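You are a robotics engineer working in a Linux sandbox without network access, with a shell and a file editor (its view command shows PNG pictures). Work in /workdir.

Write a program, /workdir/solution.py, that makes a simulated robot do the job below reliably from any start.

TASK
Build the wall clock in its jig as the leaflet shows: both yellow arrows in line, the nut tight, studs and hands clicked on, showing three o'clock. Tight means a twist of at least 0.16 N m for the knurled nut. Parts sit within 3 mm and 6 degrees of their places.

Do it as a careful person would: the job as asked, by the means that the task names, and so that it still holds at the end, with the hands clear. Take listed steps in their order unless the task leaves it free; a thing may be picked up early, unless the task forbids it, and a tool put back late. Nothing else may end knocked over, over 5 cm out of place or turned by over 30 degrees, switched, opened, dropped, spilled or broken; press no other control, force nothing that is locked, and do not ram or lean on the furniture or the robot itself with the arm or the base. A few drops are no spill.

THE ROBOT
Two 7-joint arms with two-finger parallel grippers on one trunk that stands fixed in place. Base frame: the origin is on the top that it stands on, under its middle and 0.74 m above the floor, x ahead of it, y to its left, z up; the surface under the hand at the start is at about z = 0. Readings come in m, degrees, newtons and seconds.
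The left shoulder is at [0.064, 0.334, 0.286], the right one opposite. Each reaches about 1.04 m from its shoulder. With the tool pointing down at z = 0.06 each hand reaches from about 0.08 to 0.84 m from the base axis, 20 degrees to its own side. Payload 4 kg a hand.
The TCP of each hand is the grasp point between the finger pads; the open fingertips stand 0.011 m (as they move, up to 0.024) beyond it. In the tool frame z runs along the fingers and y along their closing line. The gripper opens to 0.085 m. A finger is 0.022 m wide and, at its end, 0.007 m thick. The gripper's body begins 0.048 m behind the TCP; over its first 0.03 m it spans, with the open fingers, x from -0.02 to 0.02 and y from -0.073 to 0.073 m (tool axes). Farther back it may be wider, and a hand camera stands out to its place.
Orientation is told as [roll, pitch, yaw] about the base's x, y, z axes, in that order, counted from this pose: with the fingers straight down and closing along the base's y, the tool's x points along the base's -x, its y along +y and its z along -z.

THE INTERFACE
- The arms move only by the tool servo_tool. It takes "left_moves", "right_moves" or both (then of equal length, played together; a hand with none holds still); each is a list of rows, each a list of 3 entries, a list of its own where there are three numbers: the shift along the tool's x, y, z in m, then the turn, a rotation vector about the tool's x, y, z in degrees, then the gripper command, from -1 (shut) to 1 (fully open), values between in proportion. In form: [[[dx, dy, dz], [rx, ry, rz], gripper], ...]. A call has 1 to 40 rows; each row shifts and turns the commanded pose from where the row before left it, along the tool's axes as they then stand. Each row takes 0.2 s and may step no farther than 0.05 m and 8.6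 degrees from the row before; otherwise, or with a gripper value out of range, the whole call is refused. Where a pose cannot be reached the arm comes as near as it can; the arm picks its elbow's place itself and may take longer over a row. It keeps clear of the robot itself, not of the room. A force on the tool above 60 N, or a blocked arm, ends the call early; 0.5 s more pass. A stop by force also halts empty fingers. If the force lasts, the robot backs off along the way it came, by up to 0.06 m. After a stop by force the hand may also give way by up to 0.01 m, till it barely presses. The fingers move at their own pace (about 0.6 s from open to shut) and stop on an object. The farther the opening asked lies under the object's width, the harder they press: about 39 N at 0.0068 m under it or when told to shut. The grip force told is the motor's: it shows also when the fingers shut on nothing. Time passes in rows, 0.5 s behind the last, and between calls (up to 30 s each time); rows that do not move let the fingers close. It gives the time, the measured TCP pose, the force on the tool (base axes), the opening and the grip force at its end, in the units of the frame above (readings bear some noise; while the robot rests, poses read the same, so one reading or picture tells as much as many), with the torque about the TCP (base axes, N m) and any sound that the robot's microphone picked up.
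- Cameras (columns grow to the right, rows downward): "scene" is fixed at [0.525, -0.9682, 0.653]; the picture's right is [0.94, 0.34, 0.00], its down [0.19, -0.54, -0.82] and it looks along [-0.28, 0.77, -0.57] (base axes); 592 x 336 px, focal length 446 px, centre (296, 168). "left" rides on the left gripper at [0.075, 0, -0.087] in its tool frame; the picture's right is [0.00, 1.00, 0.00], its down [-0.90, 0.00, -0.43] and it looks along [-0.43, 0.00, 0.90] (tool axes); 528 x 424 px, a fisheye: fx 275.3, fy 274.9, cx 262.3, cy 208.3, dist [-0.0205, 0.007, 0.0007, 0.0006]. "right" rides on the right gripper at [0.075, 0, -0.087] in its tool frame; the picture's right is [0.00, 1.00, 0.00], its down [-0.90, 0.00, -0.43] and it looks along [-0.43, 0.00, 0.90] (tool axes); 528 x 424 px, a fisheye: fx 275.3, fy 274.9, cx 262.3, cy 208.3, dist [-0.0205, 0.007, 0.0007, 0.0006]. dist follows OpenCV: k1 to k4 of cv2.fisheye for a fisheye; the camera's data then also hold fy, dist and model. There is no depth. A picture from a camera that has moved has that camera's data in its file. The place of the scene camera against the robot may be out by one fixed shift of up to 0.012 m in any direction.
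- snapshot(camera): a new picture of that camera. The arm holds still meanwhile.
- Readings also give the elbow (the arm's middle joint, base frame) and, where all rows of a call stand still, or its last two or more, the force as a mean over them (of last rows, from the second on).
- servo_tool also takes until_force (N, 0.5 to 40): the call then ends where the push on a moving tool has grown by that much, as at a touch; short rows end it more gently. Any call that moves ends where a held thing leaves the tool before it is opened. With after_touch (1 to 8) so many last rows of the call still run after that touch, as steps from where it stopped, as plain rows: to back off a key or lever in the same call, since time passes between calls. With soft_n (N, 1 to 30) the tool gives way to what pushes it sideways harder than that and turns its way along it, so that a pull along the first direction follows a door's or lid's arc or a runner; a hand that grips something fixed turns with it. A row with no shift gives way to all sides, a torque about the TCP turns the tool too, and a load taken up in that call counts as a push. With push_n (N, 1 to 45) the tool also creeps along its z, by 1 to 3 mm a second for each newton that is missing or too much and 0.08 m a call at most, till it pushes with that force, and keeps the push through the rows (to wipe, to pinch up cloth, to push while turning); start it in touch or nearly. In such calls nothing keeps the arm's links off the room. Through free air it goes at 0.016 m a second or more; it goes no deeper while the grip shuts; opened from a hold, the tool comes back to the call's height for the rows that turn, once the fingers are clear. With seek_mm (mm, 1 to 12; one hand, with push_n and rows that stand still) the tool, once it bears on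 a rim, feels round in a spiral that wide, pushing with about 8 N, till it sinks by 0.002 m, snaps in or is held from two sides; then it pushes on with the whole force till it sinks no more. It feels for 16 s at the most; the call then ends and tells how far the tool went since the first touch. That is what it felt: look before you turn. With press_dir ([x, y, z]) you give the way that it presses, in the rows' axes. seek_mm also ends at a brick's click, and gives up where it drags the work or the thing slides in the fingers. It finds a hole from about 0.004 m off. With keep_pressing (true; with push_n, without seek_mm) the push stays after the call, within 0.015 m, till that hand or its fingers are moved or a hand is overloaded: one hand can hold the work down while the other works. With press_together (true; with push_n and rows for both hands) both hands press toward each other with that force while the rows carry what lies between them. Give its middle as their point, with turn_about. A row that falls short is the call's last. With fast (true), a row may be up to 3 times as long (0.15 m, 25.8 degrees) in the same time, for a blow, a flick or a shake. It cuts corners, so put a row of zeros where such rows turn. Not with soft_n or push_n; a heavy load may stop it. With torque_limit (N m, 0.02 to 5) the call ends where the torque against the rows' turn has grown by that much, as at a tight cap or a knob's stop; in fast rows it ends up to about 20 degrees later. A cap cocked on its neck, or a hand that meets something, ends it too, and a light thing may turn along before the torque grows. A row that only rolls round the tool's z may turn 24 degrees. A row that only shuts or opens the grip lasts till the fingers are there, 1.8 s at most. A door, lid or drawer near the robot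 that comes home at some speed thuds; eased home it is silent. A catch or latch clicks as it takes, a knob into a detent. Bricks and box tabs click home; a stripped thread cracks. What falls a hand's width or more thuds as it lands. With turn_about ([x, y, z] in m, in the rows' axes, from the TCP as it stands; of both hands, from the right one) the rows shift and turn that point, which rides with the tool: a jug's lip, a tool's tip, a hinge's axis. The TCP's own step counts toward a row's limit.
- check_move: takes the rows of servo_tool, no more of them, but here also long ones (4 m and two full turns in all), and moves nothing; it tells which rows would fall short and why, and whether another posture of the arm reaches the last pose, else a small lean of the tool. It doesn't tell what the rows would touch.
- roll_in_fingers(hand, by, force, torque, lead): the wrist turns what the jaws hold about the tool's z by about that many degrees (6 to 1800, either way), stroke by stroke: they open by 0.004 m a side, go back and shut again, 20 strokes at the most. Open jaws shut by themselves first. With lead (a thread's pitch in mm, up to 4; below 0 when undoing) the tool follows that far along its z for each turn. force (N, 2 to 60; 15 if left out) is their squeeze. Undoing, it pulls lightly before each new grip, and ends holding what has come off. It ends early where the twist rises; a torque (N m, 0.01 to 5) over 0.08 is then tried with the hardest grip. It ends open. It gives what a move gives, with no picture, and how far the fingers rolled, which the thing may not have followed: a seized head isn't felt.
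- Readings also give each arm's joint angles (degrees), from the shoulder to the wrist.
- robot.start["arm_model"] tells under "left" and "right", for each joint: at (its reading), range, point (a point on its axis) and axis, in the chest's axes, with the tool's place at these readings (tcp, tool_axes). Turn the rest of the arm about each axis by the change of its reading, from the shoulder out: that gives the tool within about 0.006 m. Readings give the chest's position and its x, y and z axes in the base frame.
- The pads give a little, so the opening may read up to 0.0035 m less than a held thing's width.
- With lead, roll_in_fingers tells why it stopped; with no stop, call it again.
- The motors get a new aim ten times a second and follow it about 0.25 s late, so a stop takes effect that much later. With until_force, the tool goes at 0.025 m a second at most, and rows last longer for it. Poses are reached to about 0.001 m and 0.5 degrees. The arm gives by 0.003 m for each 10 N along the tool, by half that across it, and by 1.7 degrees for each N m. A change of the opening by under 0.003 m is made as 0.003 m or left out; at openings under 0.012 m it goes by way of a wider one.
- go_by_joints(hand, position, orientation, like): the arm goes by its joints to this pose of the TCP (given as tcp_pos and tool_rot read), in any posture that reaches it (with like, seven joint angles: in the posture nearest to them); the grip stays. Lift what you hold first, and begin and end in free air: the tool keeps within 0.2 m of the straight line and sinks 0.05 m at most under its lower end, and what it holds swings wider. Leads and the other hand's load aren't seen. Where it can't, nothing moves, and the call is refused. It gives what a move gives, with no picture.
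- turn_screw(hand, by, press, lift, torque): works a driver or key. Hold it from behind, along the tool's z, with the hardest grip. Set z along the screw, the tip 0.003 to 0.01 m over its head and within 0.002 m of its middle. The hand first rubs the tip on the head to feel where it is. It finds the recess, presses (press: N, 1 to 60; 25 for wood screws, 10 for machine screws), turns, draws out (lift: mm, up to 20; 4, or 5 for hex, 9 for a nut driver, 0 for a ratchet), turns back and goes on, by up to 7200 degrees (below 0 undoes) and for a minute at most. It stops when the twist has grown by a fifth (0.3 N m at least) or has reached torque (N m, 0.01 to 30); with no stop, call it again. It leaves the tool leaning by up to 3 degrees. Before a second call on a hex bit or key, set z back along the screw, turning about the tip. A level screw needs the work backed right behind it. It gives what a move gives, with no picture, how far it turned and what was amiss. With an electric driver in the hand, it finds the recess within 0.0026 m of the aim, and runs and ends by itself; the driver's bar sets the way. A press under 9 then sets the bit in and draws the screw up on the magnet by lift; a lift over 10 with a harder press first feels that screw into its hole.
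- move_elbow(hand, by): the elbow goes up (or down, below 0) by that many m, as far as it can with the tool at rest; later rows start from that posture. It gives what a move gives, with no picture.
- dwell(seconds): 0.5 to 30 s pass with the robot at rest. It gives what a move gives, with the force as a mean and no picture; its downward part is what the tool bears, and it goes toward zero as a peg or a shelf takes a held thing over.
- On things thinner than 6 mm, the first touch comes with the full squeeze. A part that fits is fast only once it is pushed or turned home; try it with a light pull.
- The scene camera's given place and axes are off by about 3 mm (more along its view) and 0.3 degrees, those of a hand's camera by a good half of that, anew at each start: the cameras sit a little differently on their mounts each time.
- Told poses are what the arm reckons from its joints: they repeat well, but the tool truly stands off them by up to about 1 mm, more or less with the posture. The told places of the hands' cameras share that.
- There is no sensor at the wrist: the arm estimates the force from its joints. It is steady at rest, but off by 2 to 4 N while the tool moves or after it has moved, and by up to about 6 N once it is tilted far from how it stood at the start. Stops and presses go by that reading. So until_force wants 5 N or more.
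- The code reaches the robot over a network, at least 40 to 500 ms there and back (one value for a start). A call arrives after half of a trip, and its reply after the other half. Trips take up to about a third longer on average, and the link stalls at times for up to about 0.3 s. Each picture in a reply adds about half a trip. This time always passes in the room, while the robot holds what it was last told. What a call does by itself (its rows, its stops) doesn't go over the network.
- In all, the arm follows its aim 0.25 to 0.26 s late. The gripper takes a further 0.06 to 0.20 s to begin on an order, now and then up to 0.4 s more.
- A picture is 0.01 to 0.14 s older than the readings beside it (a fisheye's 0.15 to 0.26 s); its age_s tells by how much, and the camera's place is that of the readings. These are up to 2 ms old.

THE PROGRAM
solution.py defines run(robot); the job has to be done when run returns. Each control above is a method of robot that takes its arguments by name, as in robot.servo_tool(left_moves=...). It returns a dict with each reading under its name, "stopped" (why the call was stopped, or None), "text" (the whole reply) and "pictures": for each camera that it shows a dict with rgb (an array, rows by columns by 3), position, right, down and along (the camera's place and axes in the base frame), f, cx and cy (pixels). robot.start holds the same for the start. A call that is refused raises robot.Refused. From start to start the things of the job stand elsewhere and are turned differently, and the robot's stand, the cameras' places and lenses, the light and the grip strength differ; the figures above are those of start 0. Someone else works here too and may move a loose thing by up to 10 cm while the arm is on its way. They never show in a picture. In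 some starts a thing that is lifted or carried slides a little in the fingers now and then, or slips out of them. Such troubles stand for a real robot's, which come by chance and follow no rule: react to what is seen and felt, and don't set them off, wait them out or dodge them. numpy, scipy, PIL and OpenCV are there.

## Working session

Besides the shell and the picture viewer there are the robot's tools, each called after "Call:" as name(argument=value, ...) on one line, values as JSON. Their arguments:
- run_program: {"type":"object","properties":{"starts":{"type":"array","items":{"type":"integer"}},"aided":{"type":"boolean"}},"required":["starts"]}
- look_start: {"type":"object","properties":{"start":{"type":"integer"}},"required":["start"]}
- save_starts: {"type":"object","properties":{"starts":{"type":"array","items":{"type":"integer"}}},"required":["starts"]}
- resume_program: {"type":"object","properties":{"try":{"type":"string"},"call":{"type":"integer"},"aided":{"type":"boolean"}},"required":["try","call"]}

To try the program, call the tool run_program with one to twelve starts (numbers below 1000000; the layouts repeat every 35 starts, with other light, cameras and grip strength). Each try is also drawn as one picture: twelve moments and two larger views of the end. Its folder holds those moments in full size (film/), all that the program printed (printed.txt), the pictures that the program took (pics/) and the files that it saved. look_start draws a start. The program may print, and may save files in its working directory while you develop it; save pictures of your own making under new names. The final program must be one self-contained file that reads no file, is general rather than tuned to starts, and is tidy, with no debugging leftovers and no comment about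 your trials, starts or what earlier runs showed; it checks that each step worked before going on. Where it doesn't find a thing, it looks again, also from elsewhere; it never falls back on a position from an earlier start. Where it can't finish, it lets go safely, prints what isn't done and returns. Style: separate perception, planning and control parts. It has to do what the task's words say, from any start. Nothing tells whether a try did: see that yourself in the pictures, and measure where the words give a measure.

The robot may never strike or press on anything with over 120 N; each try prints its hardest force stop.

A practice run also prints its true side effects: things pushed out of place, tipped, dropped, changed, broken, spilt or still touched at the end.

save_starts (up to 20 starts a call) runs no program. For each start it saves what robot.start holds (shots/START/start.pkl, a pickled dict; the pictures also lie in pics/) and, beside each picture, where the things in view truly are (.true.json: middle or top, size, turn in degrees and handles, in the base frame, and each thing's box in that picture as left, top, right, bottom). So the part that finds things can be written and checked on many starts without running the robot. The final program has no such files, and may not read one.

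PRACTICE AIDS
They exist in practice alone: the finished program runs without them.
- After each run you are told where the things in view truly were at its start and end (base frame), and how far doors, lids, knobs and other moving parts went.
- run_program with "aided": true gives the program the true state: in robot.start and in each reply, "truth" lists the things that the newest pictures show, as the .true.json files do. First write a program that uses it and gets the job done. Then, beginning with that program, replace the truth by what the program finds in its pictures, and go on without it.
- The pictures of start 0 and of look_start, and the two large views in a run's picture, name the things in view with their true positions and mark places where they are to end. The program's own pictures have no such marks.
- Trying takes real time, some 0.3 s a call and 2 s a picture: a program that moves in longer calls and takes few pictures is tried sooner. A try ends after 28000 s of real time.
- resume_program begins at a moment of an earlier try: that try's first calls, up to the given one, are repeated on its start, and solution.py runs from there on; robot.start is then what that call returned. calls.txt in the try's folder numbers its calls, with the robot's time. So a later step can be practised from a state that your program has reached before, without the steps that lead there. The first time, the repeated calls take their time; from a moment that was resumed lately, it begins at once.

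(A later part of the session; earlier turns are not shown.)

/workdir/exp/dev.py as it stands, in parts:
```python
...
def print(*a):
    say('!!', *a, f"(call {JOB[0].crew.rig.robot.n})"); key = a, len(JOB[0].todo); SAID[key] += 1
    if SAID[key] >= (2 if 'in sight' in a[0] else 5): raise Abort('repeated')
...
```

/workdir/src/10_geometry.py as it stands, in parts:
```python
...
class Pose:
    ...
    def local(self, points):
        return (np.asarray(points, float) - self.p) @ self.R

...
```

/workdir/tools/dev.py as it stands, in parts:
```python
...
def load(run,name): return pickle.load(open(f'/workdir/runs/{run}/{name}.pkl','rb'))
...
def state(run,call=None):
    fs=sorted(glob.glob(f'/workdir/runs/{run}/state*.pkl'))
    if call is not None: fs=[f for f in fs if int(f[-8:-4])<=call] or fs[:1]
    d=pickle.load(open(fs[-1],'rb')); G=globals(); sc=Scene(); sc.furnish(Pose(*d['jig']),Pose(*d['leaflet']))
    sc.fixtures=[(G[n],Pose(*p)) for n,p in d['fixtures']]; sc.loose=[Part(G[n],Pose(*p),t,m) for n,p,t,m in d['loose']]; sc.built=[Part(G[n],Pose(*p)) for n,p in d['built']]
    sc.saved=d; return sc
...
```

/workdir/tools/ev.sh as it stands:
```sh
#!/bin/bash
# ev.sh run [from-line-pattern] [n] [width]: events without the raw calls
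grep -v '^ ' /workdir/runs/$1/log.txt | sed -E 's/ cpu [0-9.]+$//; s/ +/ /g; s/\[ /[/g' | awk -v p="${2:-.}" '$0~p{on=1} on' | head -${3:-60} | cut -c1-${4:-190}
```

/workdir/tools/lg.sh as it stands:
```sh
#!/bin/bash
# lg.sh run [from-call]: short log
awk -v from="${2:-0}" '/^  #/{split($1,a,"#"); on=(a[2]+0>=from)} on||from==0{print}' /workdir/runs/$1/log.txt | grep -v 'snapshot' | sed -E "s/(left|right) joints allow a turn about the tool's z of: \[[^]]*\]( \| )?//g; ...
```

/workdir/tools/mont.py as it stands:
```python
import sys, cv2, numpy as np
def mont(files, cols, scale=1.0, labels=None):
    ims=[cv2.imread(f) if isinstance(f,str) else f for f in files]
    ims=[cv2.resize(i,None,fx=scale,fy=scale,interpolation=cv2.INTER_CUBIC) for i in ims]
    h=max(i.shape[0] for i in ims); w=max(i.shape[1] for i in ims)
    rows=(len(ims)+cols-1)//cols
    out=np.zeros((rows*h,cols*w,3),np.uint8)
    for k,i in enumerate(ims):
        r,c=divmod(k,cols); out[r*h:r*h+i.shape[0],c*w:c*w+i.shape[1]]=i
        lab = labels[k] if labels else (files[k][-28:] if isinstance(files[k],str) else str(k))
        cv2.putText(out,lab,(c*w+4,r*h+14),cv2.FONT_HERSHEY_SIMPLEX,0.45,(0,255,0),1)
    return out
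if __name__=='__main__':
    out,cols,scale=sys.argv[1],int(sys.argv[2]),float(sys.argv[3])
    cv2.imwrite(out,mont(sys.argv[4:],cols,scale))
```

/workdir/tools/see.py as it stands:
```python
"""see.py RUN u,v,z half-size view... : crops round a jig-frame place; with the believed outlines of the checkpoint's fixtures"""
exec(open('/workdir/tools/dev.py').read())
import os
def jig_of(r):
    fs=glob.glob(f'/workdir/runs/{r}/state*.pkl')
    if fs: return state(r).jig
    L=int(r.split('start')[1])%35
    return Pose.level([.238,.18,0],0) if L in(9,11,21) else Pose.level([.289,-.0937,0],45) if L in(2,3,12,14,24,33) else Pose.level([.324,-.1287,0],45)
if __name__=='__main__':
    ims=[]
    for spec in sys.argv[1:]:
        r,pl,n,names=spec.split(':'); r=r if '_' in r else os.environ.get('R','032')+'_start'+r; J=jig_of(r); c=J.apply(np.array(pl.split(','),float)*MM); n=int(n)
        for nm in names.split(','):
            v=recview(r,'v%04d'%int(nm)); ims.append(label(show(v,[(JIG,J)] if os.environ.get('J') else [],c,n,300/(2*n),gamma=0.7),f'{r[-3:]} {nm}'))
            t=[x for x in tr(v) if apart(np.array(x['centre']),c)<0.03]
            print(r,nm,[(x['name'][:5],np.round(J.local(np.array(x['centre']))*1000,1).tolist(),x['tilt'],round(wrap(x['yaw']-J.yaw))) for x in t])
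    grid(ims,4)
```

```bash
cd /workdir; cat src/65_grasps.py
```

```text
# ======================================================================================
# Planning: grasps and places
# ======================================================================================

STAND_OFF = 0.045
LIFT = 0.05
SHOVE = 0.018
PAD_CLEARANCE = 0.8 * MM
MAX_LEAN, MAX_INCLINE = 63.0, 46.0
TOPPLING = 55
JIG_SHADOW = 0.12


class Grip:
    """A way to hold a part: closing lines, the width along them, and a patch for the pads to cover (mm).

    Play is how much narrower the part may get by turning as the pads close.
    """

    def __init__(self, lines, width, patch, least_cover, squeeze=99.0, cost=0.0, play=0.0):
        self.lines, self.width, self.patch = lines, width * MM, np.array(patch) * MM
        self.least_cover, self.clench, self.cost = least_cover, max(0.0, width - squeeze) * MM, cost
        self.centre, self.play = self.patch.mean(0), play * MM


def along_axis(low, high):
    return np.linspace(low * Z, high * Z, 19)


def across_axis(radius, height):
    return [np.r_[spot, height] for share in (0.5, 1.0) for spot in circle(radius * share, sides=10)]


def skew_grips(shape):
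    """Grips at a slant to a stud's axis, which are good only for fetching it out of a nook."""
    head, _, height = shape.high / MM
    for angle in (15, 30, 45, 60, 75, 105, 120, 135, 150, 165):
        line = turn(X, angle) @ Y
        extent = shape.vertices() @ line / MM
        shift = line * ((extent.min() + extent.max()) / 2 - line[2] * height / 2)
        yield Grip([line, -line], np.ptp(extent), across_axis(1.5, height / 2) + shift, 0.95,
                   cost=4.0 - 2 * abs(angle - 90) / 90, play=np.ptp(extent) - min(2 * head, END_GRIP.width / MM) + 0.1)


AROUND = [direction(angle) for angle in range(0, 360, 15)]
END_GRIP = Grip([Z, -Z], 15.5, across_axis(2.2, 1.25), 0.95, cost=1.0)
HUB_GRIPS = [Grip([direction(angle) for angle in (90, 270, 75, 105, 255, 285)], 14.0, along_axis(1, 7), 0.55),
             Grip([Z, -Z], 7.0, across_axis(6, 3.5), 0.3, cost=0.5)]
GRIPS = {MOVEMENT_KIND: [Grip(AROUND[::6], 55.6, along_axis(8, 16), 0.75, squeeze=18)],
         RUBBER_KIND: [Grip(AROUND, 26.0, along_axis(-3, 2), 0.15, squeeze=3)],
         STEEL_KIND: [Grip(AROUND, 22.8, along_axis(-3.6, 1.6), 0.1, squeeze=3)],
         NUT_KIND: [Grip(AROUND, 23.2, along_axis(1.5, 7), 0.6, squeeze=3)],
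         GOLD_KIND: [Grip(AROUND, 17.6, along_axis(0, 9), 0.4), END_GRIP, *skew_grips(GOLD_STUD)],
         WHITE_KIND: [Grip(AROUND, 11.8, along_axis(0, 9), 0.4), END_GRIP, *skew_grips(WHITE_STUD)],
         HOUR_KIND: HUB_GRIPS, MINUTE_KIND: HUB_GRIPS}


class Grasp:
    """The tool's pose in a part's frame, and the room (m) that each open pad leaves."""

    def __init__(self, grip, tool, spare):
        self.grip, self.tool, self.spare = grip, tool, spare
        self.opening = grip.width + 2 * spare
        self.probes = hand_probes(self.opening, 0.8 if spare > 1.9 * MM else 0.0, round((spare + grip.play / 2) / MM, 1))

    @property
    def slant(self):
        return angle_between(-self.tool.axis, Z)

    def pad_corners(self):
        """The corners of the open fingertips, in the part's frame."""
        return self.tool.apply([[x * PAD_HALF_WIDTH, side * (self.opening / 2 + y), fingertip(self.grip.width)]
                                for x in (-1, 1) for side in (-1, 1) for y in (0.0, 7.2 * MM)])


def backed(tool, distance):
    return tool.shifted(-tool.axis * distance)


def tidy_pose(kind, pose):
    """The same pose of a round part with its upper face as z and its y axis level."""
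    if kind.two_sided and pose.tilt > 90:
        pose = pose @ Pose(2 * kind.middle, turn(X, 180))
    return Pose(pose.p, turn(Z, heading(pose.axis)) @ turn(Y, pose.tilt)) if kind.spins else pose


class Load:
    """A part in a hand, with its pose in the tool frame."""

    def __init__(self, kind, grasp, pose):
        """The pads have centred the part and squared it to their closing line."""
        self.kind, self.grasp = kind, grasp
        centre = pose.apply(grasp.grip.centre)
        self.place(pose.turned(shortest_turn(pose.R @ grasp.tool.R[:, 1], Y), centre).shifted(-centre[1] * Y))

    def place(self, pose):
        self.pose, self.grasp = pose, Grasp(self.grasp.grip, pose.inverse(), self.grasp.spare)


class Seat:
    """A part's place in the clock: on the jig for the movement, else on the movement or the disc.

    In mm from the seat: the pads stay above floor, and below catch a part can no longer miss its way.
    The tool slants by no more than slant.
    """

    tilt = 0
    LIMITS = {MOVEMENT_KIND: (8.5, 2.5, 15), DISC_KIND: (0.0, 0.0, 0), RUBBER_KIND: (-7.0, 16.0, 60),
              STEEL_KIND: (-7.0, 6.0, 60), NUT_KIND: (1.0, 9.0, 3), GOLD_KIND: (2.0, 4.0, 15),
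              WHITE_KIND: (2.0, 4.0, 15), HOUR_KIND: (1.0, 4.0, 15), MINUTE_KIND: (1.0, 4.0, 15)}

    def __init__(self, scene, kind, offset, yaw=0.0, name=None):
        self.scene, self.kind, self.name = scene, kind, name or kind.name
        self.offset = Pose.level(np.array(offset) * MM, yaw)
        floor, catch, self.slant = self.LIMITS[kind]
        self.floor, self.catch = floor * MM, catch * MM
        self.on_shaft = kind is not MOVEMENT_KIND and kind not in STUD_KINDS
        self.clicks = kind in STUD_KINDS + HAND_KINDS

    @property
    def pose(self):
        if self.kind is MOVEMENT_KIND:
            return self.scene.jig @ self.offset
        pose = Pose(Z * DISC_LEVEL * MM, self.scene.jig.R) if self.kind is DISC_KIND else self.scene.base.pose @ self.offset
        return Pose([*self.scene.shaft.p[:2], pose.p[2]], pose.R) if self.on_shaft else pose

    @property
    def clearance(self):
        """How high over the seat the held part begins to feel its way down."""
        if self.on_shaft:
            return (SHAFT_TOP + 3) * MM - self.pose.p[2]
        return 0.012 if self.kind is MOVEMENT_KIND else 0.009

    @property
    def hover(self):
        """How high over the seat the held part is looked at."""
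        return self.clearance + 0.012 if self.on_shaft else 0.035

    def lean(self, axes):
        """How far the tool leans here if it holds the part with these axes; None if it can't."""
        slant = angle_between(-axes[:, 2], Z)
        return slant if slant <= self.slant else None

    def suits(self, grasp):
        """Whether a part can still be put in that has shifted in the fingers."""
        return grasp.slant < self.slant + 6 and grasp.pad_corners()[:, 2].min() > self.floor - 2.5 * MM

    def bears(self, part):
        """Whether a loose part stands on the seat, or over it, so that it only has to be driven home."""
        return (self.kind is not MOVEMENT_KIND and apart(part.pose.p, self.pose.p) < 3.5 * MM
                and self.kind.turn_between(part.pose, self.pose) < (15 if self.kind.spins else 5))

    def drop(self, grasp):
        """How far above the seat the part is let go, so that the pads stay clear."""
        return max(0.0, PAD_CLEARANCE - grasp.pad_corners()[:, 2].min())

    def tools(self, grasp):
        spins = range(0, 360, 20) if self.kind.spins else [0]
        return [[(self.pose @ Pose.level(np.zeros(3), spin) @ grasp.tool).raised(self.drop(grasp)) for spin in spins]]


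def leaflet_steps(scene):
    """The seats in the order in which the leaflet fills them."""
    hours = sorted(HOUR_SPOTS, key=lambda hour: (hour % 3 > 0, hour % 12))
    studs = [Seat(scene, WHITE_KIND if hour % 3 else GOLD_KIND, HOUR_SPOTS[hour] + Z * DISC_THICKNESS,
                  name=f"stud at {hour}") for hour in hours]
    return [Seat(scene, MOVEMENT_KIND, Z * POCKET_FLOOR), Seat(scene, RUBBER_KIND, Z * MOVEMENT_HEIGHT),
            Seat(scene, DISC_KIND, Z * 0), Seat(scene, STEEL_KIND, Z * DISC_THICKNESS), Seat(scene, NUT_KIND, Z * 15.3),
            *studs, Seat(scene, HOUR_KIND, Z * 24.4, yaw=-90.0), Seat(scene, MINUTE_KIND, Z * 32.2)]


class Rest:
    """Free spots where a part may be left with a given tilt; with None, as it lies now.

    They are on the table, but for the steel washer, which is too thin to be taken off a flat top.
    """

    hover = 0.035

    def __init__(self, scene, part, tilt):
        self.scene, self.part, self.tilt = scene, part, tilt
        self.now_up = part.pose.R[2]
        self.floor = part.kind.shape.low[2] if tilt == 0 else -1.0

    def spots(self):
        scene, here = self.scene, self.part.middle * [1.0, 1.0, 0.0]
        if self.part.kind is STEEL_KIND:
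            return [spot for shape, pose in scene.fixtures if shape is TRAY for spot in pose.apply(RAIL_SPOTS)]
        standing = [pose.apply(shape.vertices()) for shape, pose in scene.fixtures + TRUNK]
        standing += [part.middle[None] for part in scene.loose if part.pose.p[2] < 0.02]
        standing += [scene.leaflet.apply([[0.0, side * 0.15, 0.0] for side in (-1, 1)])]
        table = cv2.convexHull(np.vstack(standing)[:, :2].astype(np.float32))
        ticks = np.arange(-0.45, 0.45, 0.02)
        spots = np.stack(np.meshgrid(ticks, ticks, [0.0]), -1).reshape(-1, 3) + scene.jig.p
        spots = spots[[cv2.pointPolygonTest(table, tuple(spot[:2]), False) > 0 for spot in spots]]
        stays = self.tilt is not None and self.part.pose.tilt - self.tilt > 20 and self.part.middle[2] < 0.02
        spots = np.vstack([here, spots]) if stays else spots[apart(spots, here) > 0.04]
        room = np.min([shape.distance(pose.local(spots + Z * height)) for height in (0.005, 0.055)
                       for shape, pose in scene.bodies(but=self.part)[1:]], 0) - self.part.kind.radius
        free = (room > 0.008) & (apart(spots, scene.jig.p) > JIG_SHADOW + 0.03) & (spots[:, 0] > 0.1)
        cost = apart(spots, here) + 0.5 * apart(spots, scene.jig.p) + 15 * np.maximum(0.0, 0.03 - room)
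        cost += 0.06 * sum(apart(spots, spot) < 0.04 for spot in scene.last_stops[-6:]) * (self.tilt is None)
        chosen = []
        for spot in spots[free][np.argsort(cost[free])]:
            if len(chosen) < 8 and all(apart(spot, other) > 0.06 for other in chosen):
                chosen.append(spot)
        return chosen

    def _up(self, axes):
        """The direction in the part's frame that is to point up."""
        if self.tilt is None:
            return self.now_up
        return turn(np.cross(Z, -axes[:, 2]) + 1e-9 * X, self.tilt) @ Z

    def lean(self, axes):
        up = self._up(axes)
        lean = angle_between(up, -axes[:, 2])
        return lean if lean <= MAX_LEAN and abs(angle_between(up, axes[:, 1]) - 90) <= MAX_INCLINE else None

    def tools(self, grasp):
        kind, up = self.part.kind, self._up(grasp.tool.R)
        lowest = min((kind.shape.vertices() @ up).min(), (grasp.pad_corners() @ up).min() - 1.5 * MM)
        pose = Pose(np.zeros(3), shortest_turn(up, Z))
        pose = pose.shifted(-pose.apply(kind.middle) * [1.0, 1.0, 0.0] - Z * lowest)
        return [[Pose.level(spot, spin) @ pose @ grasp.tool for spin in range(0, 360, 20)] for spot in self.spots]


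def ways_to_rest(scene, part):
    """How a part can be brought nearer to standing free and upright, the best way first."""
    tilts = [0, 90] if part.kind in STUD_KINDS else [0, TOPPLING, 90]
    return [Rest(scene, part, tilt) for tilt in [*(t for t in tilts if t == 0 or t < part.pose.tilt - 20), None]]


class Transfer:
    """Which arm takes a part with which grasp, from which posture, and to what goal."""

    def __init__(self, part, grasp, goal, arm, posture, cost):
        self.part, self.grasp, self.goal, self.arm, self.posture, self.cost = part, grasp, goal, arm, posture, cost


class Stroke(typing.NamedTuple):
    """Where the tool is set, how it then moves, its opening, and how far (m) it presses down meanwhile."""
    start: Pose
    way: np.ndarray
    opening: float = 0.0
    press: float = 0.0


class GraspPlanner:
    """Chooses how a part is taken, so that it can be put where it is to go."""

    SIDES, DEPTHS = np.meshgrid(np.arange(-12, 12.1, 0.5) * MM, np.arange(-3, 8.1, 0.25) * MM)

    def __init__(self, crew):
        self.crew, self.scene = crew, crew.scene
        self.failed = []

    def _stigma(self, tool):
        """What it costs to try much the same grasp as one that failed."""
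        return 1.5 * sum(tool.gap(other)[0] < 0.012 and tool.gap(other)[1] < 25 for other in self.failed)

    @staticmethod
    def _tool_axes(pose, line):
        """The ways (in the part's frame) in which the tool may stand with its pads closing along a line."""
        up = pose.R[2]
        if abs(angle_between(up, line) - 90) > MAX_INCLINE:
            return []
        down = unit(line * (line @ up) - up)
        approaches = [turn(line, lean) @ down for lean in (0, 12, -12, 31, -31, 45, -45, 58, -58)]
        if abs(line[2]) < 0.01 and pose.tilt < 55:
            approaches = [-Z, *(approach for approach in approaches if angle_between(approach, -Z) > 6)]
        return [np.array([np.cross(line, approach), line, approach]).T for approach in approaches]

    def _place_pads(self, pose, grip, axes, floor, spare):
        """Tool poses that cover enough of a patch with the fingertips above both floors, each with its cost.

        The first covers it best; the others keep the pads as far to either side, or as high, as will do.
        """
        sides, depths = self.SIDES.ravel(), self.DEPTHS.ravel()
        patch = (grip.patch - grip.centre) @ axes
        beside = np.abs(patch[:, :1] - sides) < PAD_HALF_WIDTH - 2 * MM
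        cover, sure_cover = ((beside & (patch[:, 2:] < depths - slack)).mean(0) for slack in (0.0, 1.2 * MM))
        tips = grip.centre + np.outer(sides, axes[:, 0]) + np.outer(depths, axes[:, 2])
        half_span = grip.width / 2 + spare + 7.2 * MM
        ground = self.scene.ground(pose.apply(grip.centre + np.outer([-1, 1], axes[:, 1]) * (half_span - 6 * MM))).max()

        def lowest(up):
            return tips @ up - abs(axes[:, 0] @ up) * PAD_HALF_WIDTH - abs(axes[:, 1] @ up) * half_span

        free = (lowest(Z) >= floor - 1e-6) & (lowest(pose.R[2]) + pose.p[2] >= ground + PAD_CLEARANCE - 1e-6)
        chosen = {}
        for toll, merit, good in ((0.0, cover - 3 * depths, free & (cover >= grip.least_cover)),
                                  (0.6, -20 * depths, free & (sure_cover >= grip.least_cover))):
            for aside in np.array([0.0, 7.5, -7.5, 4.0, -4.0]) * MM if good.any() else ():
                best = np.argmax(np.where(good, merit - (40 if aside or toll else 4) * np.abs(sides - aside), -9.0))
                if all(abs(sides[best] - sides[other]) > 2.5 * MM or depths[other] - depths[best] > 1.2 * MM
                       for other in chosen):
                    chosen[best] = 2 * (1 - cover[best]) + toll + bool(chosen)
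        return [(cost, Pose(tips[best] - axes[:, 2] * fingertip(grip.width), axes)) for best, cost in chosen.items()]

    def _grasps(self, part, goal, spare):
        """Grasps that suit a part and its goal, each with how awkward it is."""
        up = part.pose.R[2]
        for grip in (grip for grip in GRIPS[part.kind] if not grip.play or goal.tilt is None):
            for axes in (axes for line in grip.lines for axes in self._tool_axes(part.pose, line)):
                lean = goal.lean(axes)
                if lean is None:
                    continue
                sight = angle_between(axes @ MOUNT.axis, -up)
                angles = np.array([angle_between(axes[:, 2], -up) / 55, lean / (25 if isinstance(goal, Seat) else 55),
                                   (angle_between(axes[:, 1], up) - 90) / 20, max(0.0, sight - 45) / 30])
                for cost, tool in self._place_pads(part.pose, grip, axes, goal.floor, spare):
                    yield grip.cost + angles @ angles + cost, Grasp(grip, tool, spare)

    @staticmethod
    def approach(mover, part, grasp):
        """The posture from which a grasp can be made and the part lifted without touching anything; or None."""
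        tool = part.pose @ grasp.tool
        way = [*(backed(tool, back * MM) for back in (0, 1.5, 8, 18, 30, 45)), tool.raised(0.02), tool.raised(LIFT)]
        if not all(mover.hand_fits(pose, 0.0, grasp.probes) for pose in way):
            return None
        return mover.posture_for(backed(tool, STAND_OFF), [tool, tool.raised(LIFT)])

    def can_go_on(self, part):
        """Whether a hand could take a part as it lies and bring it nearer to its seat."""
        part.pose = tidy_pose(part.kind, part.pose)
        goal = Seat(self.scene, part.kind, Z * 0) if part.pose.tilt < 20 else ways_to_rest(self.scene, part)[-2]
        movers = [self.crew.planner(arm) for arm in self.crew.arms()]
        approaches = ((mover, grasp, self.approach(mover, part, grasp))
                      for _, grasp in self._grasps(part, goal, 6 * MM) for mover in movers)
        return any(isinstance(goal, Seat) or any(self.landings(mover, goal, grasp, posture))
                   for mover, grasp, posture in approaches if posture is not None)

    @staticmethod
    def landings(mover, goal, grasp, joints, useful=lambda tool: True):
        """Ways from a posture to a goal, easy ones first: the cost, the posture above it and the tool's pose."""
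        start = mover.chain.forward(joints)[0]
        for rank, tools in enumerate(goal.tools(grasp)):
            options = []
            for tool in sorted(tools, key=lambda tool: start.gap(tool)[1]):
                above = tool.raised(goal.hover)
                if len(options) < 3 and all(mover.hand_fits(pose, 0.0, grasp.probes)
                                            for pose in (tool, backed(tool, 0.02).raised(0.015), above)):
                    posture = mover.posture_for(above, [tool])
                    if posture is not None and useful(tool):
                        options.append((mover.chain.effort(joints, posture) + 0.05 * rank, posture, tool))
            yield from sorted(options, key=lambda option: option[0])

    def _best(self, part, goal, arms):
        options = [(cost + toll + self._stigma(part.pose @ grasp.tool), grasp)
                   for spare, toll in ((6 * MM, 0.0), (3.5 * MM, 0.6), (2 * MM, 1.6), (1.5 * MM, 4.0))
                   for cost, grasp in self._grasps(part, goal, spare)]
        best = None
        for arm in arms:
            mover, tried = self.crew.planner(arm, but=part), collections.Counter()
            for cost, grasp in sorted(options, key=lambda o: o[0] + arm.pose.gap(part.pose @ o[1].tool)[1] / 600):
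                axes = grasp.tool.R.round(2).tobytes()
                if len(tried) == 12 or tried[axes] == 2 or (best and cost + self.crew.toll(arm) + 0.15 > best.cost):
                    continue
                posture = self.approach(mover, part, grasp)
                if posture is None:
                    continue
                tried[axes] += 1
                landing = next(self.landings(mover, goal, grasp, posture), None)
                if landing and (not best or cost + self.crew.effort(arm, posture) + landing[0] < best.cost):
                    best = Transfer(part, grasp, goal, arm, posture, cost + self.crew.effort(arm, posture) + landing[0])
        return best

    def transfer(self, errands, arms=None):
        """The easiest transfer for the first errand (a part and a goal) that allows one; None if none does."""
        for part, goal in errands:
            part.pose = tidy_pose(part.kind, part.pose)
            transfer = self._best(part, goal, arms or self.crew.arms())
            if transfer is not None:
                return transfer
        return None

    def _ways_out(self, part, target):
        """The level directions in which a part can slide, those that lead to more room first."""
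        points = part.pose.apply(part.kind.shape.points) + Z * 1.5 * MM
        others = self.scene.bodies(but=part)[1:]

        def inside(probes):
            return np.min([shape.distance(pose.local(probes)) for shape, pose in others], 0) < -0.7 * MM

        points = points[~inside(points)]
        free = [way for way in AROUND if not any(inside(points + way * SHOVE * share).any() for share in (0.25, 0.6, 1))]
        around = target + np.vstack([np.array(AROUND) * far + Z * up for far in (0.012, 0.024) for up in (0.003, 0.02)])
        return sorted(free, key=lambda way: inside(around + way * SHOVE).sum())

    @staticmethod
    def _pushes(part, target, way):
        """Strokes that push a part along a way: with shut fingers, then with one finger of an open hand."""
        for (opening, finger), lean, depth, aside, spin in itertools.product(
                ((0.0, 0.0), (0.05, 0.0286), (0.05, -0.0286)), (0, 20, -20), (4, 1.5, -2), (0, 6, -6), (0, 90, 180, 270)):
            axes, probes = tool_down(heading(way) + spin, lean), hand_probes(opening, 1.0)
            tool = Pose(target + np.cross(Z, way) * aside * MM + axes @ [0.0, finger, -fingertip(opening)], axes)
            tool = tool.raised(target[2] - depth * MM - tool.apply(probes)[:, 2].min())
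            while touches(tool.apply(probes), [part.body], 1.5 * MM):
                tool = tool.shifted(-way * 2 * MM)
            if touches(tool.shifted(way * 5 * MM).apply(probes), [part.body]):
                yield Stroke(tool, way * (SHOVE + 3 * MM), opening)

    def _rolls(self, part, target, way):
        """Strokes with which shut fingertips, set on a lying stud, roll it along a way at half their pace."""
        if part.kind not in STUD_KINDS or abs(part.pose.tilt - 90) > 25 or abs(way @ part.pose.axis) > 0.65:
            return
        top = target + Z * (part.kind.shape.high[0] + fingertip(0.0))
        spins = [heading(way) + spin for spin in (0, 180)] + [self.scene.jig.yaw + spin for spin in (0, 90, 180, 270)]
        crest = top + np.outer([-3, 0, 3], part.pose.axis) * MM
        for behind, aside, spin in itertools.product((7, 4, 1, -2, -4), (0, 3, -3, 6, -6, 9, -9), spins):
            tool = Pose(top + (np.cross(Z, way) * aside - way * behind) * MM, tool_down(spin))
            under = [(np.abs(tool.local(crest - way * step * MM)[:, :2]) < [10 * MM, 6.5 * MM]).all(1).any()
                     for step in range(20)]
            if all(under[:4]):
                yield Stroke(tool, way * 2 * (np.cumprod(under).sum() - 1) * MM, press=1 * MM)

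    def stroke(self, part):
        """A way to move a part into more room without holding it: the arm, its posture and the stroke; or None."""
        target = part.pose.apply(GRIPS[part.kind][0].centre)
        movers = [(arm, self.crew.planner(arm, but=part)) for arm in self.crew.arms()]
        for way, strokes in itertools.product(self._ways_out(part, target), (self._pushes, self._rolls)):
            for stroke in strokes(part, target, way):
                path = [stroke.start.raised(STAND_OFF), stroke.start, stroke.start.shifted(stroke.way)]
                probes = hand_probes(stroke.opening, 0.8)
                if self._stigma(stroke.start) or not movers[0][1].hand_passes(path[1:], 0.0, probes):
                    continue
                for arm, mover in movers:
                    posture = mover.posture_for(path[0], path[1:]) if mover.hand_passes(path, 0.0, probes) else None
                    if posture is not None:
                        return arm, posture, stroke
        return None


class Straddle:
    """Two half open hands that straddle the disc's rim from opposite sides; the leader's camera rides inward."""

    OPENING = 0.06
    TOUCH = np.sqrt((DISC_RADIUS * MM) ** 2 - (OPENING / 2) ** 2) + PAD_HALF_WIDTH
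    WIDE, BESIDE, TIGHT, HIGH = 0.03, 0.008, -0.007, 0.06
    CARRY = 0.105

    def __init__(self, leader, follower, side):
        self.arms, self.side = (leader, follower), side
        self.postures, self.cost = None, 0.0

    def tools(self, disc, gap):
        """Both tools' poses at a gap from the rim."""
        axes, height = tool_down(self.side + 180), Z * (1 * MM + fingertip(self.OPENING))
        return [disc @ Pose(sense * direction(self.side) * (self.TOUCH + gap) + height, axes) for sense in (1, -1)]

    def check(self, crew, disc, target):
        """Whether both arms can take the disc and carry it to the target; notes their first postures."""
        def at(pose, height):
            return pose.raised(height - pose.p[2])

        stops = [(disc.pose.raised(self.HIGH), self.WIDE), (disc.pose, self.BESIDE), (at(disc.pose, self.CARRY), 0.0),
                 (at(target, self.CARRY), 0.0), (target.raised(-0.002), self.TIGHT), (target, self.BESIDE)]
        paths = list(zip(*(self.tools(pose, gap) for pose, gap in stops)))
        movers = [Mover(arm.chain, crew.scene.bodies(but=disc), hand_probes(self.OPENING, 1.5)) for arm in self.arms]
        if not all(mover.hand_fits(tool) for mover, path in zip(movers, paths) for tool in path):
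            return False
        self.postures = [mover.posture_for(path[0], path[1:]) for mover, path in zip(movers, paths)]
        if any(posture is None for posture in self.postures):
            return False
        ends = [arm.chain.follow(posture, path[1:])[-1] for arm, posture, path in zip(self.arms, self.postures, paths)]
        self.cost = sum(arm.chain.strain(joints) for pair in (self.postures, ends) for arm, joints in zip(self.arms, pair))
        return not any(touches(self.arms[0].chain.limbs(first)[1], self.arms[1].chain.bodies(second)[:3], 0.075)
                       for first, second in (self.postures, ends))


def plan_straddle(crew, disc, target):
    """The easiest way to carry the disc to its target, turning it as far toward the target's yaw as can be."""
    swing = wrap(target.yaw - disc.pose.yaw)
    for most in (90, 60, 30, 0):
        goal = Pose.level(target.p, disc.pose.yaw + np.clip(swing, -most, most))
        options = [Straddle(*arms, side) for arms in (crew.arms(), crew.arms()[::-1]) for side in range(0, 360, 10)]
        options = [option for option in options if option.check(crew, disc, goal)]
        if options:
            return min(options, key=lambda option: option.cost), goal
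    return None, None
```

```bash
cd /workdir; tools/ev.sh 034_start160 '== hour' 30 200 | grep -v search; tools/lg.sh 034_start160 872 200 | grep -v dwell | head -8; R=034 J=1 python3 tools/see.py 160:-30,-170,17:60:876,892,919,949 | cut -c1-250
```

```text
== hour hand t=1804 call 848
> shove hour hand@[-45.6 -157.4 13.3] tilt 48 yaw -87.3 tr 0.68
> stroke left from [-58.8 -140.4 38.2] way [18. -10. 0.] open 0.0 press 0.0
> shoved True
== hour hand t=1821 call 853
> stock ['v0856', 'v0859'] at [-42.2 -176. 20.7]: ['hour 0.68'] hour hand@[-43. -158.1 9.9] tilt 15 yaw -96.6 tr 0.71; minute hand@[-2.5 -156.1 15.2] tilt 90 yaw -82.0 tr 0.59
> shove hour hand@[-43. -158.1 9.9] tilt 15 yaw -96.6 tr 0.71
> stroke right from [-57.6 -167.9 42.2] way [18. 11. -0.] open 0.0 press 0.0
> shoved True
== hour hand t=1864 call 866
> stock ['v0869', 'v0872'] at [-45.3 -176.3 18.4]: ['hour 0.71'] minute hand@[-2.5 -156.1 15.2] tilt 90 yaw -82.0 tr 0.59; hour hand@[-40.3 -154.3 9.8] tilt 14 yaw -91.4 tr 0.74
> move hour hand@[-40.3 -154.3 9.8] tilt 14 yaw -91.4 tr 0.74 -> hour hand right cost 5.1 slant 14 spare 1.5 w 14.0
> confirm v0876 True hour hand@[-40.7 -154.9 9.8] tilt 14 yaw -90.9 tr 0.74
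!! Setback: something is in the way at the hour hand. (call 879)
== hour hand t=1887 call 880
> stock ['v0883', 'v0886'] at [-40.9 -173.5 17.9]: ['hour 0.74'] hour hand@[-40. -154.5 9.8] tilt 14 yaw -92.0 tr 0.72; minute hand@[-2. -156.7 15.2] tilt 90 yaw -81.9 tr 0.58
> move hour hand@[-40. -154.5 9.8] tilt 14 yaw -92.0 tr 0.72 -> hour hand left cost 3.6 slant 12 spare 2.0 w 14.0
> confirm v0892 True hour hand@[-40.3 -154.6 9.8] tilt 14 yaw -92.1 tr 0.72
!! Setback: something is in the way at the hour hand. (call 895)
== hour hand t=1922 call 896
> stock ['v0899', 'v0902'] at [-41.2 -173.1 17.9]: ['hour 0.72'] hour hand@[-39.9 -154.6 10.6] tilt 21 yaw -92.6 tr 0.72; minute hand@[-2.2 -156.1 15.2] tilt 90 yaw -82.1 tr 0.59
> shove hour hand@[-39.9 -154.6 10.6] tilt 21 yaw -92.6 tr 0.72
> stroke right from [-58.2 -179.9 39.3] way [18. 11. -0.] open 0.0 press 0.0
> shoved True
== hour hand t=1956 call 909
> stock ['v0912', 'v0915'] at [-41.7 -173.2 18.4]: ['hour 0.72'] hour hand@[-33.9 -152. 9.8] tilt 14 yaw -74.4 tr 0.75; minute hand@[-1.8 -156.4 15.2] tilt 90 yaw -82.1 tr 0.54
> stock ['v0869', 'v0872'] at [ -45.3 -176.3 18.4]: ['hour 0.71'] minute hand@[ -2.5 -156.1 15.2] tilt 90 yaw -82.0 tr 0.59; hour hand@[ -40.3 -154.3 9.8] tilt 14 yaw -91.4 tr 0.74 cpu 2.7
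> search hour hand missing 0 spared 0
> move hour hand@[ -40.3 -154.3 9.8] tilt 14 yaw -91.4 tr 0.74 -> hour hand right cost 5.1 slant 14 spare 1.5 w 14.0
 #873 {} t=1874.9 r n=1 p=[ 434.6 -353.2 106.7] r=[0.1, -0.1, -15.0] F=[-0.1, 1.9, -0.3] w=0.0168 g=0.1 
 #874 {} t=1877.2 r n=8 p=[ 399.7 -259.9 80.1] r=[1.0, -0.2, -61.7] F=[-0.3, -0.2, -0.6] w=0.0168 g=0.1 
> confirm v0876 True hour hand@[ -40.7 -154.9 9.8] tilt 14 yaw -90.9 tr 0.74 cpu 0.2
 #877 {} t=1879.8 r n=1 p=[ 399.5 -261.3 80.5] r=[1.0, -0.1, -61.0] F=[-0.3, 0.4, -0.4] w=0.0168 g=0.0 
 #878 {'until_force': 8.0} t=1883.6 r n=15 p=[ 400.1 -261.1 42.6] r=[1.0, -0.1, -61.0] F=[-0.7, 0.9, 0.0] w=0.0168 g=0.1 STOP15
034_start160 876 [('hour ', [-40.7, -172.9, 17.1], 13, -92)]
034_start160 892 [('hour ', [-40.7, -172.9, 17.1], 13, -92)]
034_start160 919 [('hour ', [-29.4, -170.1, 17.1], 12, -75)]
034_start160 949 [('hour ', [-29.4, -170.1, 17.1], 12, -75)]
```

View /workdir/v/a.png

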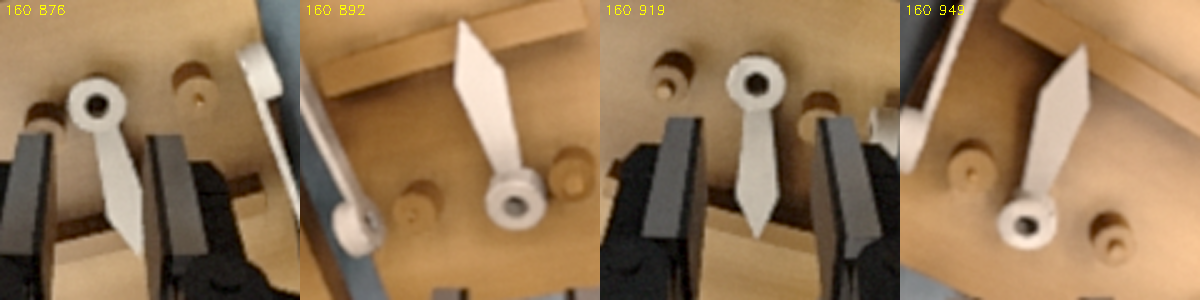

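```bash
cd /workdir; tools/ev.sh 034_start160 'call 909' 30 150 | grep -E '^(> move|!!)'; for n in 891 919 935 949; do tools/lg.sh 034_start160 $n 200 | grep -v dwell | grep -m1 until; done
```

```text
> move hour hand@[-33.9 -152. 9.8] tilt 14 yaw -74.4 tr 0.75 -> hour hand right cost 1.7 slant 13 spare 3.5 w 14.0
!! Setback: something is in the way at the hour hand. (call 922)
> move hour hand@[-33.9 -152.3 9.7] tilt 13 yaw -74.7 tr 0.74 -> hour hand left cost 2.5 slant 13 spare 3.5 w 14.0
!! Setback: something is in the way at the hour hand. (call 938)
> move hour hand@[-34.1 -152.5 9.7] tilt 13 yaw -74.8 tr 0.72 -> hour hand left cost 4.1 slant 13 spare 2.0 w 14.0
!! Setback: something is in the way at the hour hand. (call 952)
!! ABORT repeated
!! END 2059.1 cpu 310.728012186 MB 183
 #894 {'until_force': 8.0} t=1918.7 l n=15 p=[ 395.9 -260.3 43. ] r=[-7.6, -0.3, 119.2] F=[1.4, 3.3, 1.6] w=0.0182 g=0.0 STOP15
 #921 {'until_force': 8.0} t=1982.8 r n=15 p=[ 403.5 -254.1 43.7] r=[-6.2, -0.1, -30.5] F=[-1.3, 1.2, -0.1] w=0.0208 g=0.0 STOP14
 #937 {'until_force': 8.0} t=2022.1 l n=15 p=[ 401.3 -256.3 39.7] r=[2.2, 0.1, 150.3] F=[-0.9, 5.2, 7.9] w=0.0208 g=0.1 
 #951 {'until_force': 8.0} t=2058.0 l n=15 p=[ 401. -257.5 38.6] r=[3.0, -0.1, 164.9] F=[1.5, 2.5, 2.8] w=0.0182 g=0.1 STOP15
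```

```bash
cd /workdir; cat src/82_search.py; tools/ev.sh 034_start148 'call 449' 40 170 | grep -v -E 'refit|load' | tail -22
```

```text
# ======================================================================================
# Control: looking about
# ======================================================================================

class Finder:
    """Takes the cameras to wherever the scene isn't known well enough."""

    OVERVIEWS = [(0.25, 0.0, 0.4), (0.3, 0.2, 0.4), (0.3, -0.2, 0.4), (0.4, 0.0, 0.42)]
    FROM_HIGH, FROM_NEAR = (0.34, 0.30, 0.38), (0.18, 0.21, 0.25)
    BENCH_RADIUS = 0.56
    JIG_NOOKS = [(75, 32), (20, 62), (-35, 62), (-62, 0), (-35, -62), (20, -62), (75, -32)]

    def __init__(self, crew):
        self.crew, self.scene = crew, crew.scene
        self.unseen_fixtures = [(RACK, 0.012, 0.75), (TRAY, 0.008, 0.55)]
        self.inspected, self.in_vain = [], collections.defaultdict(list)

    def find_jig(self):
        """Finds the jig and the leaflet from high up, and calibrates both cameras on the jig."""
        crew, scene = self.crew, self.scene
        for arm in crew.arms():
            if arm.pose.p[2] < 0.34:
                arm.glide(arm.pose.raised(0.36 - arm.pose.p[2]))
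        for place in self.OVERVIEWS:
            try:
                arm, posture, _ = crew.easiest(lambda _: [[Pose(place, tool_down(side))] for side in (180, 150, 210)])
                crew.go(arm, posture)
            except Setback:
                continue
            view = crew.look(arm)
            jig = find_fixture(view, JIG, POCKET_FLOOR * MM, TRUNK)
            leaflet = find_leaflet(view, jig.pose)
            if jig.score > 0.45 and leaflet.score > 0.6:
                scene.furnish(jig.pose, leaflet.pose)
                first, second = (crew.calibrate(arm) for arm in crew.arms())
                scene.furnish(first.toward(second, 0.5), leaflet.pose)
                return True
        raise NotFound("the jig and the leaflet aren't in sight")

    def take_inventory(self):
        """Finds the other fixtures and as many of the parts as show; the rest is searched for when its turn comes."""
        survey = Survey(self.scene, self.scene.jig.p, self.BENCH_RADIUS)
        while (self.unseen_fixtures or self.scene.missing(DISC_KIND)) and self._widen(survey):
            self._note_fixtures(survey.views[-1])
            self._note_disc(survey.views[-1])
        for kind in SMALL_KINDS:
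            self._comb(kind, survey)
        for nook in self.JIG_NOOKS:
            if any(map(self.scene.missing, SMALL_KINDS)):
                with contextlib.suppress(Setback):
                    self.inspect(self.scene.jig.apply(np.r_[nook, 12] * MM))
        return True

    def _widen(self, survey):
        """Adds a picture to a survey; tells whether there was anything left to see."""
        while (aim := survey.next_aim()) is not None:
            try:
                survey.views += self.crew.look_at(aim, self.FROM_HIGH, spin=survey.spin)
                return True
            except Setback:
                continue
        return False

    def _note_fixtures(self, view):
        for entry in list(self.unseen_fixtures):
            shape, level, least_score = entry
            fit = find_fixture(view, shape, level, self.scene.room[1:] + self.scene.supports())
            if fit.score > least_score:
                self.scene.fixtures.append((shape, fit.pose))
                self.unseen_fixtures.remove(entry)

    def _note_disc(self, view):
        if self.scene.missing(DISC_KIND):
            fit = find_disc(view, self.scene.room[1:])
            if fit.score > DISC_KIND.least_score:
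                self._inspect_disc(fit.pose)

    def _inspect_disc(self, rough):
        scene = self.scene
        scene.loose = [part for part in scene.loose if part.kind is not DISC_KIND]
        fit = measure_disc(self._close_pictures(rough.p + Z * DISC_THICKNESS * MM, 0.07), rough, scene.room[1:])
        if fit.score > DISC_KIND.least_score:
            scene.loose.append(Part(DISC_KIND, fit.pose))
            raised = fit.pose.p[2] > 0.03 and apart(fit.pose.p, scene.jig.p) > JIG_SHADOW
            if raised and all(shape is not PEDESTAL for shape, _ in scene.fixtures):
                scene.fixtures.append((PEDESTAL, Pose(fit.pose.p * [1.0, 1.0, 0.0])))

    def _close_pictures(self, place, farther=0.0):
        """Two pictures of a place, from another side if it has been looked at over and over."""
        visits = sum(apart(place, other) < 0.02 for other in self.inspected)
        self.inspected.append(place)
        distances, spin = np.add(self.FROM_NEAR, farther), 100.0 * max(0, visits - 1)
        try:
            return self.crew.look_at(place, distances, 0.12, spin=spin)
        except Setback:
            return self.crew.look_at(place, distances, 0.06, spin=spin)

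    def inspect(self, place, hints=()):
        """Brings what is known round a place up to date."""
        self.scene.take_stock(self._close_pictures(place), place, 0.05, hints)

    def _comb(self, kind, survey, spared=0):
        """Inspects a survey's likely spots until no more than so many parts of a kind are missing."""
        misses = 0
        while self.scene.missing(kind) > spared and misses < 6:
            sighting = survey.best_sighting(kind, self.in_vain[kind])
            if sighting.trust < 0.45 + 0.05 * misses and self._widen(survey):
                continue
            if sighting.trust < 0.17:
                return
            before = self.scene.missing(kind)
            survey.checked[kind].append(sighting.middle)
            with contextlib.suppress(Setback):
                self.inspect(sighting.middle, [sighting])
            if self.scene.missing(kind) >= before:
                misses += 1
                self.in_vain[kind].append(sighting.middle)

    def _search(self, kind, place, spared):
        """Looks for a part round a place, then on the whole bench, then once more from other sides."""
        bench = self.scene.jig.p, self.BENCH_RADIUS
        for area in ((place, 0.2), bench, (*bench, 120.0)):
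            survey = Survey(self.scene, *area)
            if kind is DISC_KIND:
                while self.scene.missing(kind) and self._widen(survey):
                    self._note_disc(survey.views[-1])
            else:
                self._comb(kind, survey, spared)

    def refresh(self):
        """Measures the parts that may have moved, and searches for those that have gone."""
        for part in [part for part in self.scene.loose if not part.measured]:
            if part not in self.scene.loose:
                continue
            before = self.scene.missing(part.kind)
            if part.kind is DISC_KIND:
                self._inspect_disc(part.pose)
            else:
                self.inspect(part.middle, [part])
                self.scene.loose = [other for other in self.scene.loose if other is not part]
            self._search(part.kind, part.middle, before)

    def parts(self, kind):
        """The loose parts of a kind, freshly measured where need be; there is at least one."""
        self.refresh()
        if not self.scene.lying(kind):
            self._search(kind, self.scene.jig.p, self.scene.wanted(kind) - 1)
        if not self.scene.lying(kind):
            raise NotFound(f"no {kind.name} is in sight")
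        return self.scene.lying(kind)
> move gold stud@[141. 70.9 6.6] tilt 0 yaw -1.1 tr 0.52 -> stud at 6 right cost 1.3 slant 0 spare 6.0 w 17.6
> confirm v0511 True gold stud@[141. 71.1 6.6] tilt 0 yaw -36.9 tr 0.52
== stud at 9 t=1231 call 522
> search gold stud missing 1 spared 0
> stock ['v0534', 'v0537'] at [109.4 -0.5 72. ]: ['gold 0.21'] white stud@[108.3 -53.7 6. ] tilt 90 yaw 49.8 tr 0.47
> stock ['v0582', 'v0585'] at [-106.4 -145. 12. ]: ['gold 0.23'] 
> stock ['v0588', 'v0591'] at [-94.6 -247.4 12. ]: ['gold 0.19'] 
> stock ['v0594', 'v0597'] at [85. -50.7 72. ]: ['gold 0.19'] white stud@[107.5 -54. 6. ] tilt 90 yaw 49.8 tr 0.53
> stock ['v0600', 'v0603'] at [105.2 -2. 72. ]: ['gold 0.18'] white stud@[107.5 -54. 6. ] tilt 90 yaw 49.8 tr 0.53
> stock ['v0646', 'v0649'] at [97.4 -16.5 72. ]: ['gold 0.22'] white stud@[108.4 -53.3 6. ] tilt 90 yaw 50.0 tr 0.44
!! Setback: no gold stud is in sight. (call 649)
== stud at 9 t=1484 call 649
> search gold stud missing 1 spared 0
> stock ['v0700', 'v0703'] at [-102.3 -198.4 12. ]: ['gold 0.25'] hour hand@[-53. -172.7 10.7] tilt 23 yaw -81.7 tr 0.71; white stud@[-168.4 -198.9 6. ] tilt 90 yaw 159.5
> stock ['v0706', 'v0709'] at [-103.3 -146.3 12. ]: ['gold 0.21'] hour hand@[-53. -172.7 10.7] tilt 23 yaw -81.7 tr 0.71
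> stock ['v0712', 'v0715'] at [39.6 -5.6 72. ]: ['gold 0.18'] 
> stock ['v0718', 'v0721'] at [118.7 -13.6 72. ]: ['gold 0.17'] white stud@[108.7 -53.2 6. ] tilt 90 yaw 50.3 tr 0.45
> stock ['v0756', 'v0759'] at [-98.1 -198.5 12. ]: ['gold 0.28'] hour hand@[-53.3 -173.4 10.8] tilt 24 yaw -81.8 tr 0.72
> stock ['v0762', 'v0765'] at [120.3 -12.1 72. ]: ['gold 0.17'] white stud@[108.6 -53.6 6. ] tilt 90 yaw 51.0 tr 0.47
!! Setback: no gold stud is in sight. (call 765)
!! ABORT repeated
!! END 1714.6 cpu 371.539667771 MB 203
```

```bash
cd /workdir; tools/ev.sh 034_start152 'call 762' 200 170 | grep -E '^(!!|> move|> shove|> stroke)' | tail -24; for s in 141 142 146 148 152 157 158 160 161 163 166 171; do grep -a -B1 -E '^ +TEXT.*left the tool' runs/034_start$s/log.txt | grep -a -E '^ +#' | sed -E 's/ +/ /g; s/q=\[[^]]*\]//' | cut -c1-100 | sed "s/^/$s/"; done
```

```text
> move white stud@[-65.9 232.5 5.9] tilt 90 yaw 46.7 tr 0.58 -> rest None left cost 7.4 slant 82 spare 6.0 w 17.0
!! Setback: the fingers missed the white stud. (call 993)
> shove white stud@[-67.5 231.4 5.9] tilt 90 yaw 57.1 tr 0.53
> stroke none
> shoved False
!! Setback: no hand gets at the white stud. (call 1000)
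> shove white stud@[-67.6 231.7 5.9] tilt 90 yaw 57.1 tr 0.53
> stroke none
> shoved False
!! Setback: no hand gets at the white stud. (call 1007)
> shove white stud@[-67.6 231.6 5.9] tilt 90 yaw 56.5 tr 0.60
> stroke none
> shoved False
!! Setback: no hand gets at the white stud. (call 1014)
> shove white stud@[-67.4 231.4 5.9] tilt 90 yaw 55.9 tr 0.55
> stroke none
> shoved False
!! Setback: no hand gets at the white stud. (call 1021)
> shove white stud@[-67.2 231.4 5.9] tilt 90 yaw 56.3 tr 0.61
> stroke none
> shoved False
!! Setback: no hand gets at the white stud. (call 1028)
!! ABORT repeated
!! END 2358.4 cpu 552.975809722 MB 170
142 #531 go_by_joints {} t=1177.4 l n=0 p=[ 121. -105.9 60.9] r=[-12.2, 37.9, 176.9] F=[-3.9, -0.3, 0.2
142 #874 servo_tool {} t=1825.9 l n=1 p=[ 142.7 -185.2 37.4] r=[0.0, -30.7, 160.0] F=[-1.4, 1.8, 1.1] w
146 #659 servo_tool {} t=1584.4 r n=13 p=[ 295.2 -336.5 150.6] r=[0.0, 12.1, 73.3] F=[-0.7, -0.1, -0.7]
148 #477 servo_tool {} t=1151.9 l n=6 p=[372.3 13.8 66.7] r=[-20.6, 0.2, 94.3] F=[0.0, 2.1, -0.4] w=0.0
152 #843 servo_tool {} t=1862.1 l n=7 p=[ 199.6 -132.7 108. ] r=[0.0, -0.1, -101.6] F=[-0.3, -0.5, 0.9]
157 #564 servo_tool {} t=1276.2 r n=21 p=[ 254.5 -361. 151. ] r=[-8.4, -12.6, -146.5] F=[1.8, -0.2, 0.7
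158 #347 servo_tool {'until_force': 15.0} t=784.3 r n=4 p=[ 323.1 -129.9 112.1] r=[-0.2, 0.1, 164.4] F=
161 #706 servo_tool {} t=1653.7 r n=13 p=[ 291.4 -125.7 66. ] r=[0.0, -11.9, -64.1] F=[0.7, 2.0, 1.1] w
161 #854 go_by_joints {} t=1989.9 r n=0 p=[292.7 225. 146.5] r=[-0.3, 0.0, -74.1] F=[1.6, 2.2, 0.1] w=0
166 #301 servo_tool {} t=582.7 r n=10 p=[ 399.6 -308.4 104.1] r=[0.4, 0.2, -155.1] F=[-1.2, -2.0, -0.1]
171 #192 servo_tool {} t=488.5 l n=2 p=[ 160.7 -321.1 79.8] r=[0.0, -11.9, -161.8] F=[0.4, 0.4, -0.3] w
```

```bash
cd /workdir; tools/ev.sh 034_start148 '.' 400 190 | grep -E '^(> inventory|> move gold|!!|> shove|> stroke|== disc|== move)' | head -30; python3 - <<'E'
exec(open('/workdir/tools/dev.py').read())
import glob
sc=state('034_start148'); J=sc.jig; last=None
for f in sorted(glob.glob('/workdir/runs/034_start148/v*.pkl')):
    d=pickle.load(open(f,'rb')); t=d['truth'] or []; t=t.get('things',t) if isinstance(t,dict) else t
    g=sorted(tuple(np.round(J.local(np.array(x['centre']))*1000/4).astype(int)*4) for x in t if 'gold' in x['name'] and np.linalg.norm(J.local(np.array(x['centre']))[:2])<0.1 and x['centre'][2]<0.05)
    if g and g!=last: print(f[-9:-4],[[int(a) for a in b] for b in g]); last=g
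E
```

```text
> inventory movement:1 minute hand:1 hour hand:1 knurled nut:1 rubber washer:1 steel washer:1 gold stud:4 white stud:8 disc:1 fixtures 4
> shove gold stud@[-65.4 -21.3 11.7] tilt 0 yaw 14.5 tr 0.40
> stroke left from [-92.7 10.8 32.8] way [-5. -20. 0.] open 0.05 press 0.0
> shoved True
> move gold stud@[-63.5 -34.7 11.7] tilt 0 yaw 108.0 tr 0.32 -> rest 0 right cost 2.0 slant 12 spare 6.0 w 17.6
!! Setback: the fingers missed the gold stud. (call 274)
== movement t=628 call 281
== disc t=690 call 315
> move gold stud@[-184.4 -149.2 6.5] tilt 0 yaw -61.4 tr 0.71 -> stud at 12 right cost 2.0 slant 12 spare 6.0 w 17.6
> move gold stud@[-30.8 -307.2 6.6] tilt 0 yaw -174.9 tr 0.67 -> stud at 3 right cost 0.9 slant 0 spare 6.0 w 17.6
> move gold stud@[144.6 -11.5 6.6] tilt 0 yaw -36.4 tr 0.61 -> stud at 6 right cost 1.6 slant 0 spare 6.0 w 17.6
!! Setback: something is in the way at the gold stud. (call 449)
> move gold stud@[183.2 55.9 6.2] tilt 45 yaw -132.8 tr 0.53 -> rest None left cost 8.3 slant 55 spare 2.0 w 19.4
!! Setback: the left arm didn't get through: stopped in row 6 (left hand): the held thing left the tool; the commanded pose is now the measured one. (call 477)
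> move gold stud@[174.8 50.7 6.2] tilt 45 yaw -151.7 tr 0.56 -> rest 0 right cost 2.7 slant 32 spare 6.0 w 17.6
> move gold stud@[141. 70.9 6.6] tilt 0 yaw -1.1 tr 0.52 -> stud at 6 right cost 1.3 slant 0 spare 6.0 w 17.6
!! Setback: no gold stud is in sight. (call 649)
!! Setback: no gold stud is in sight. (call 765)
!! ABORT repeated
!! END 1714.6 cpu 371.539667771 MB 203
```

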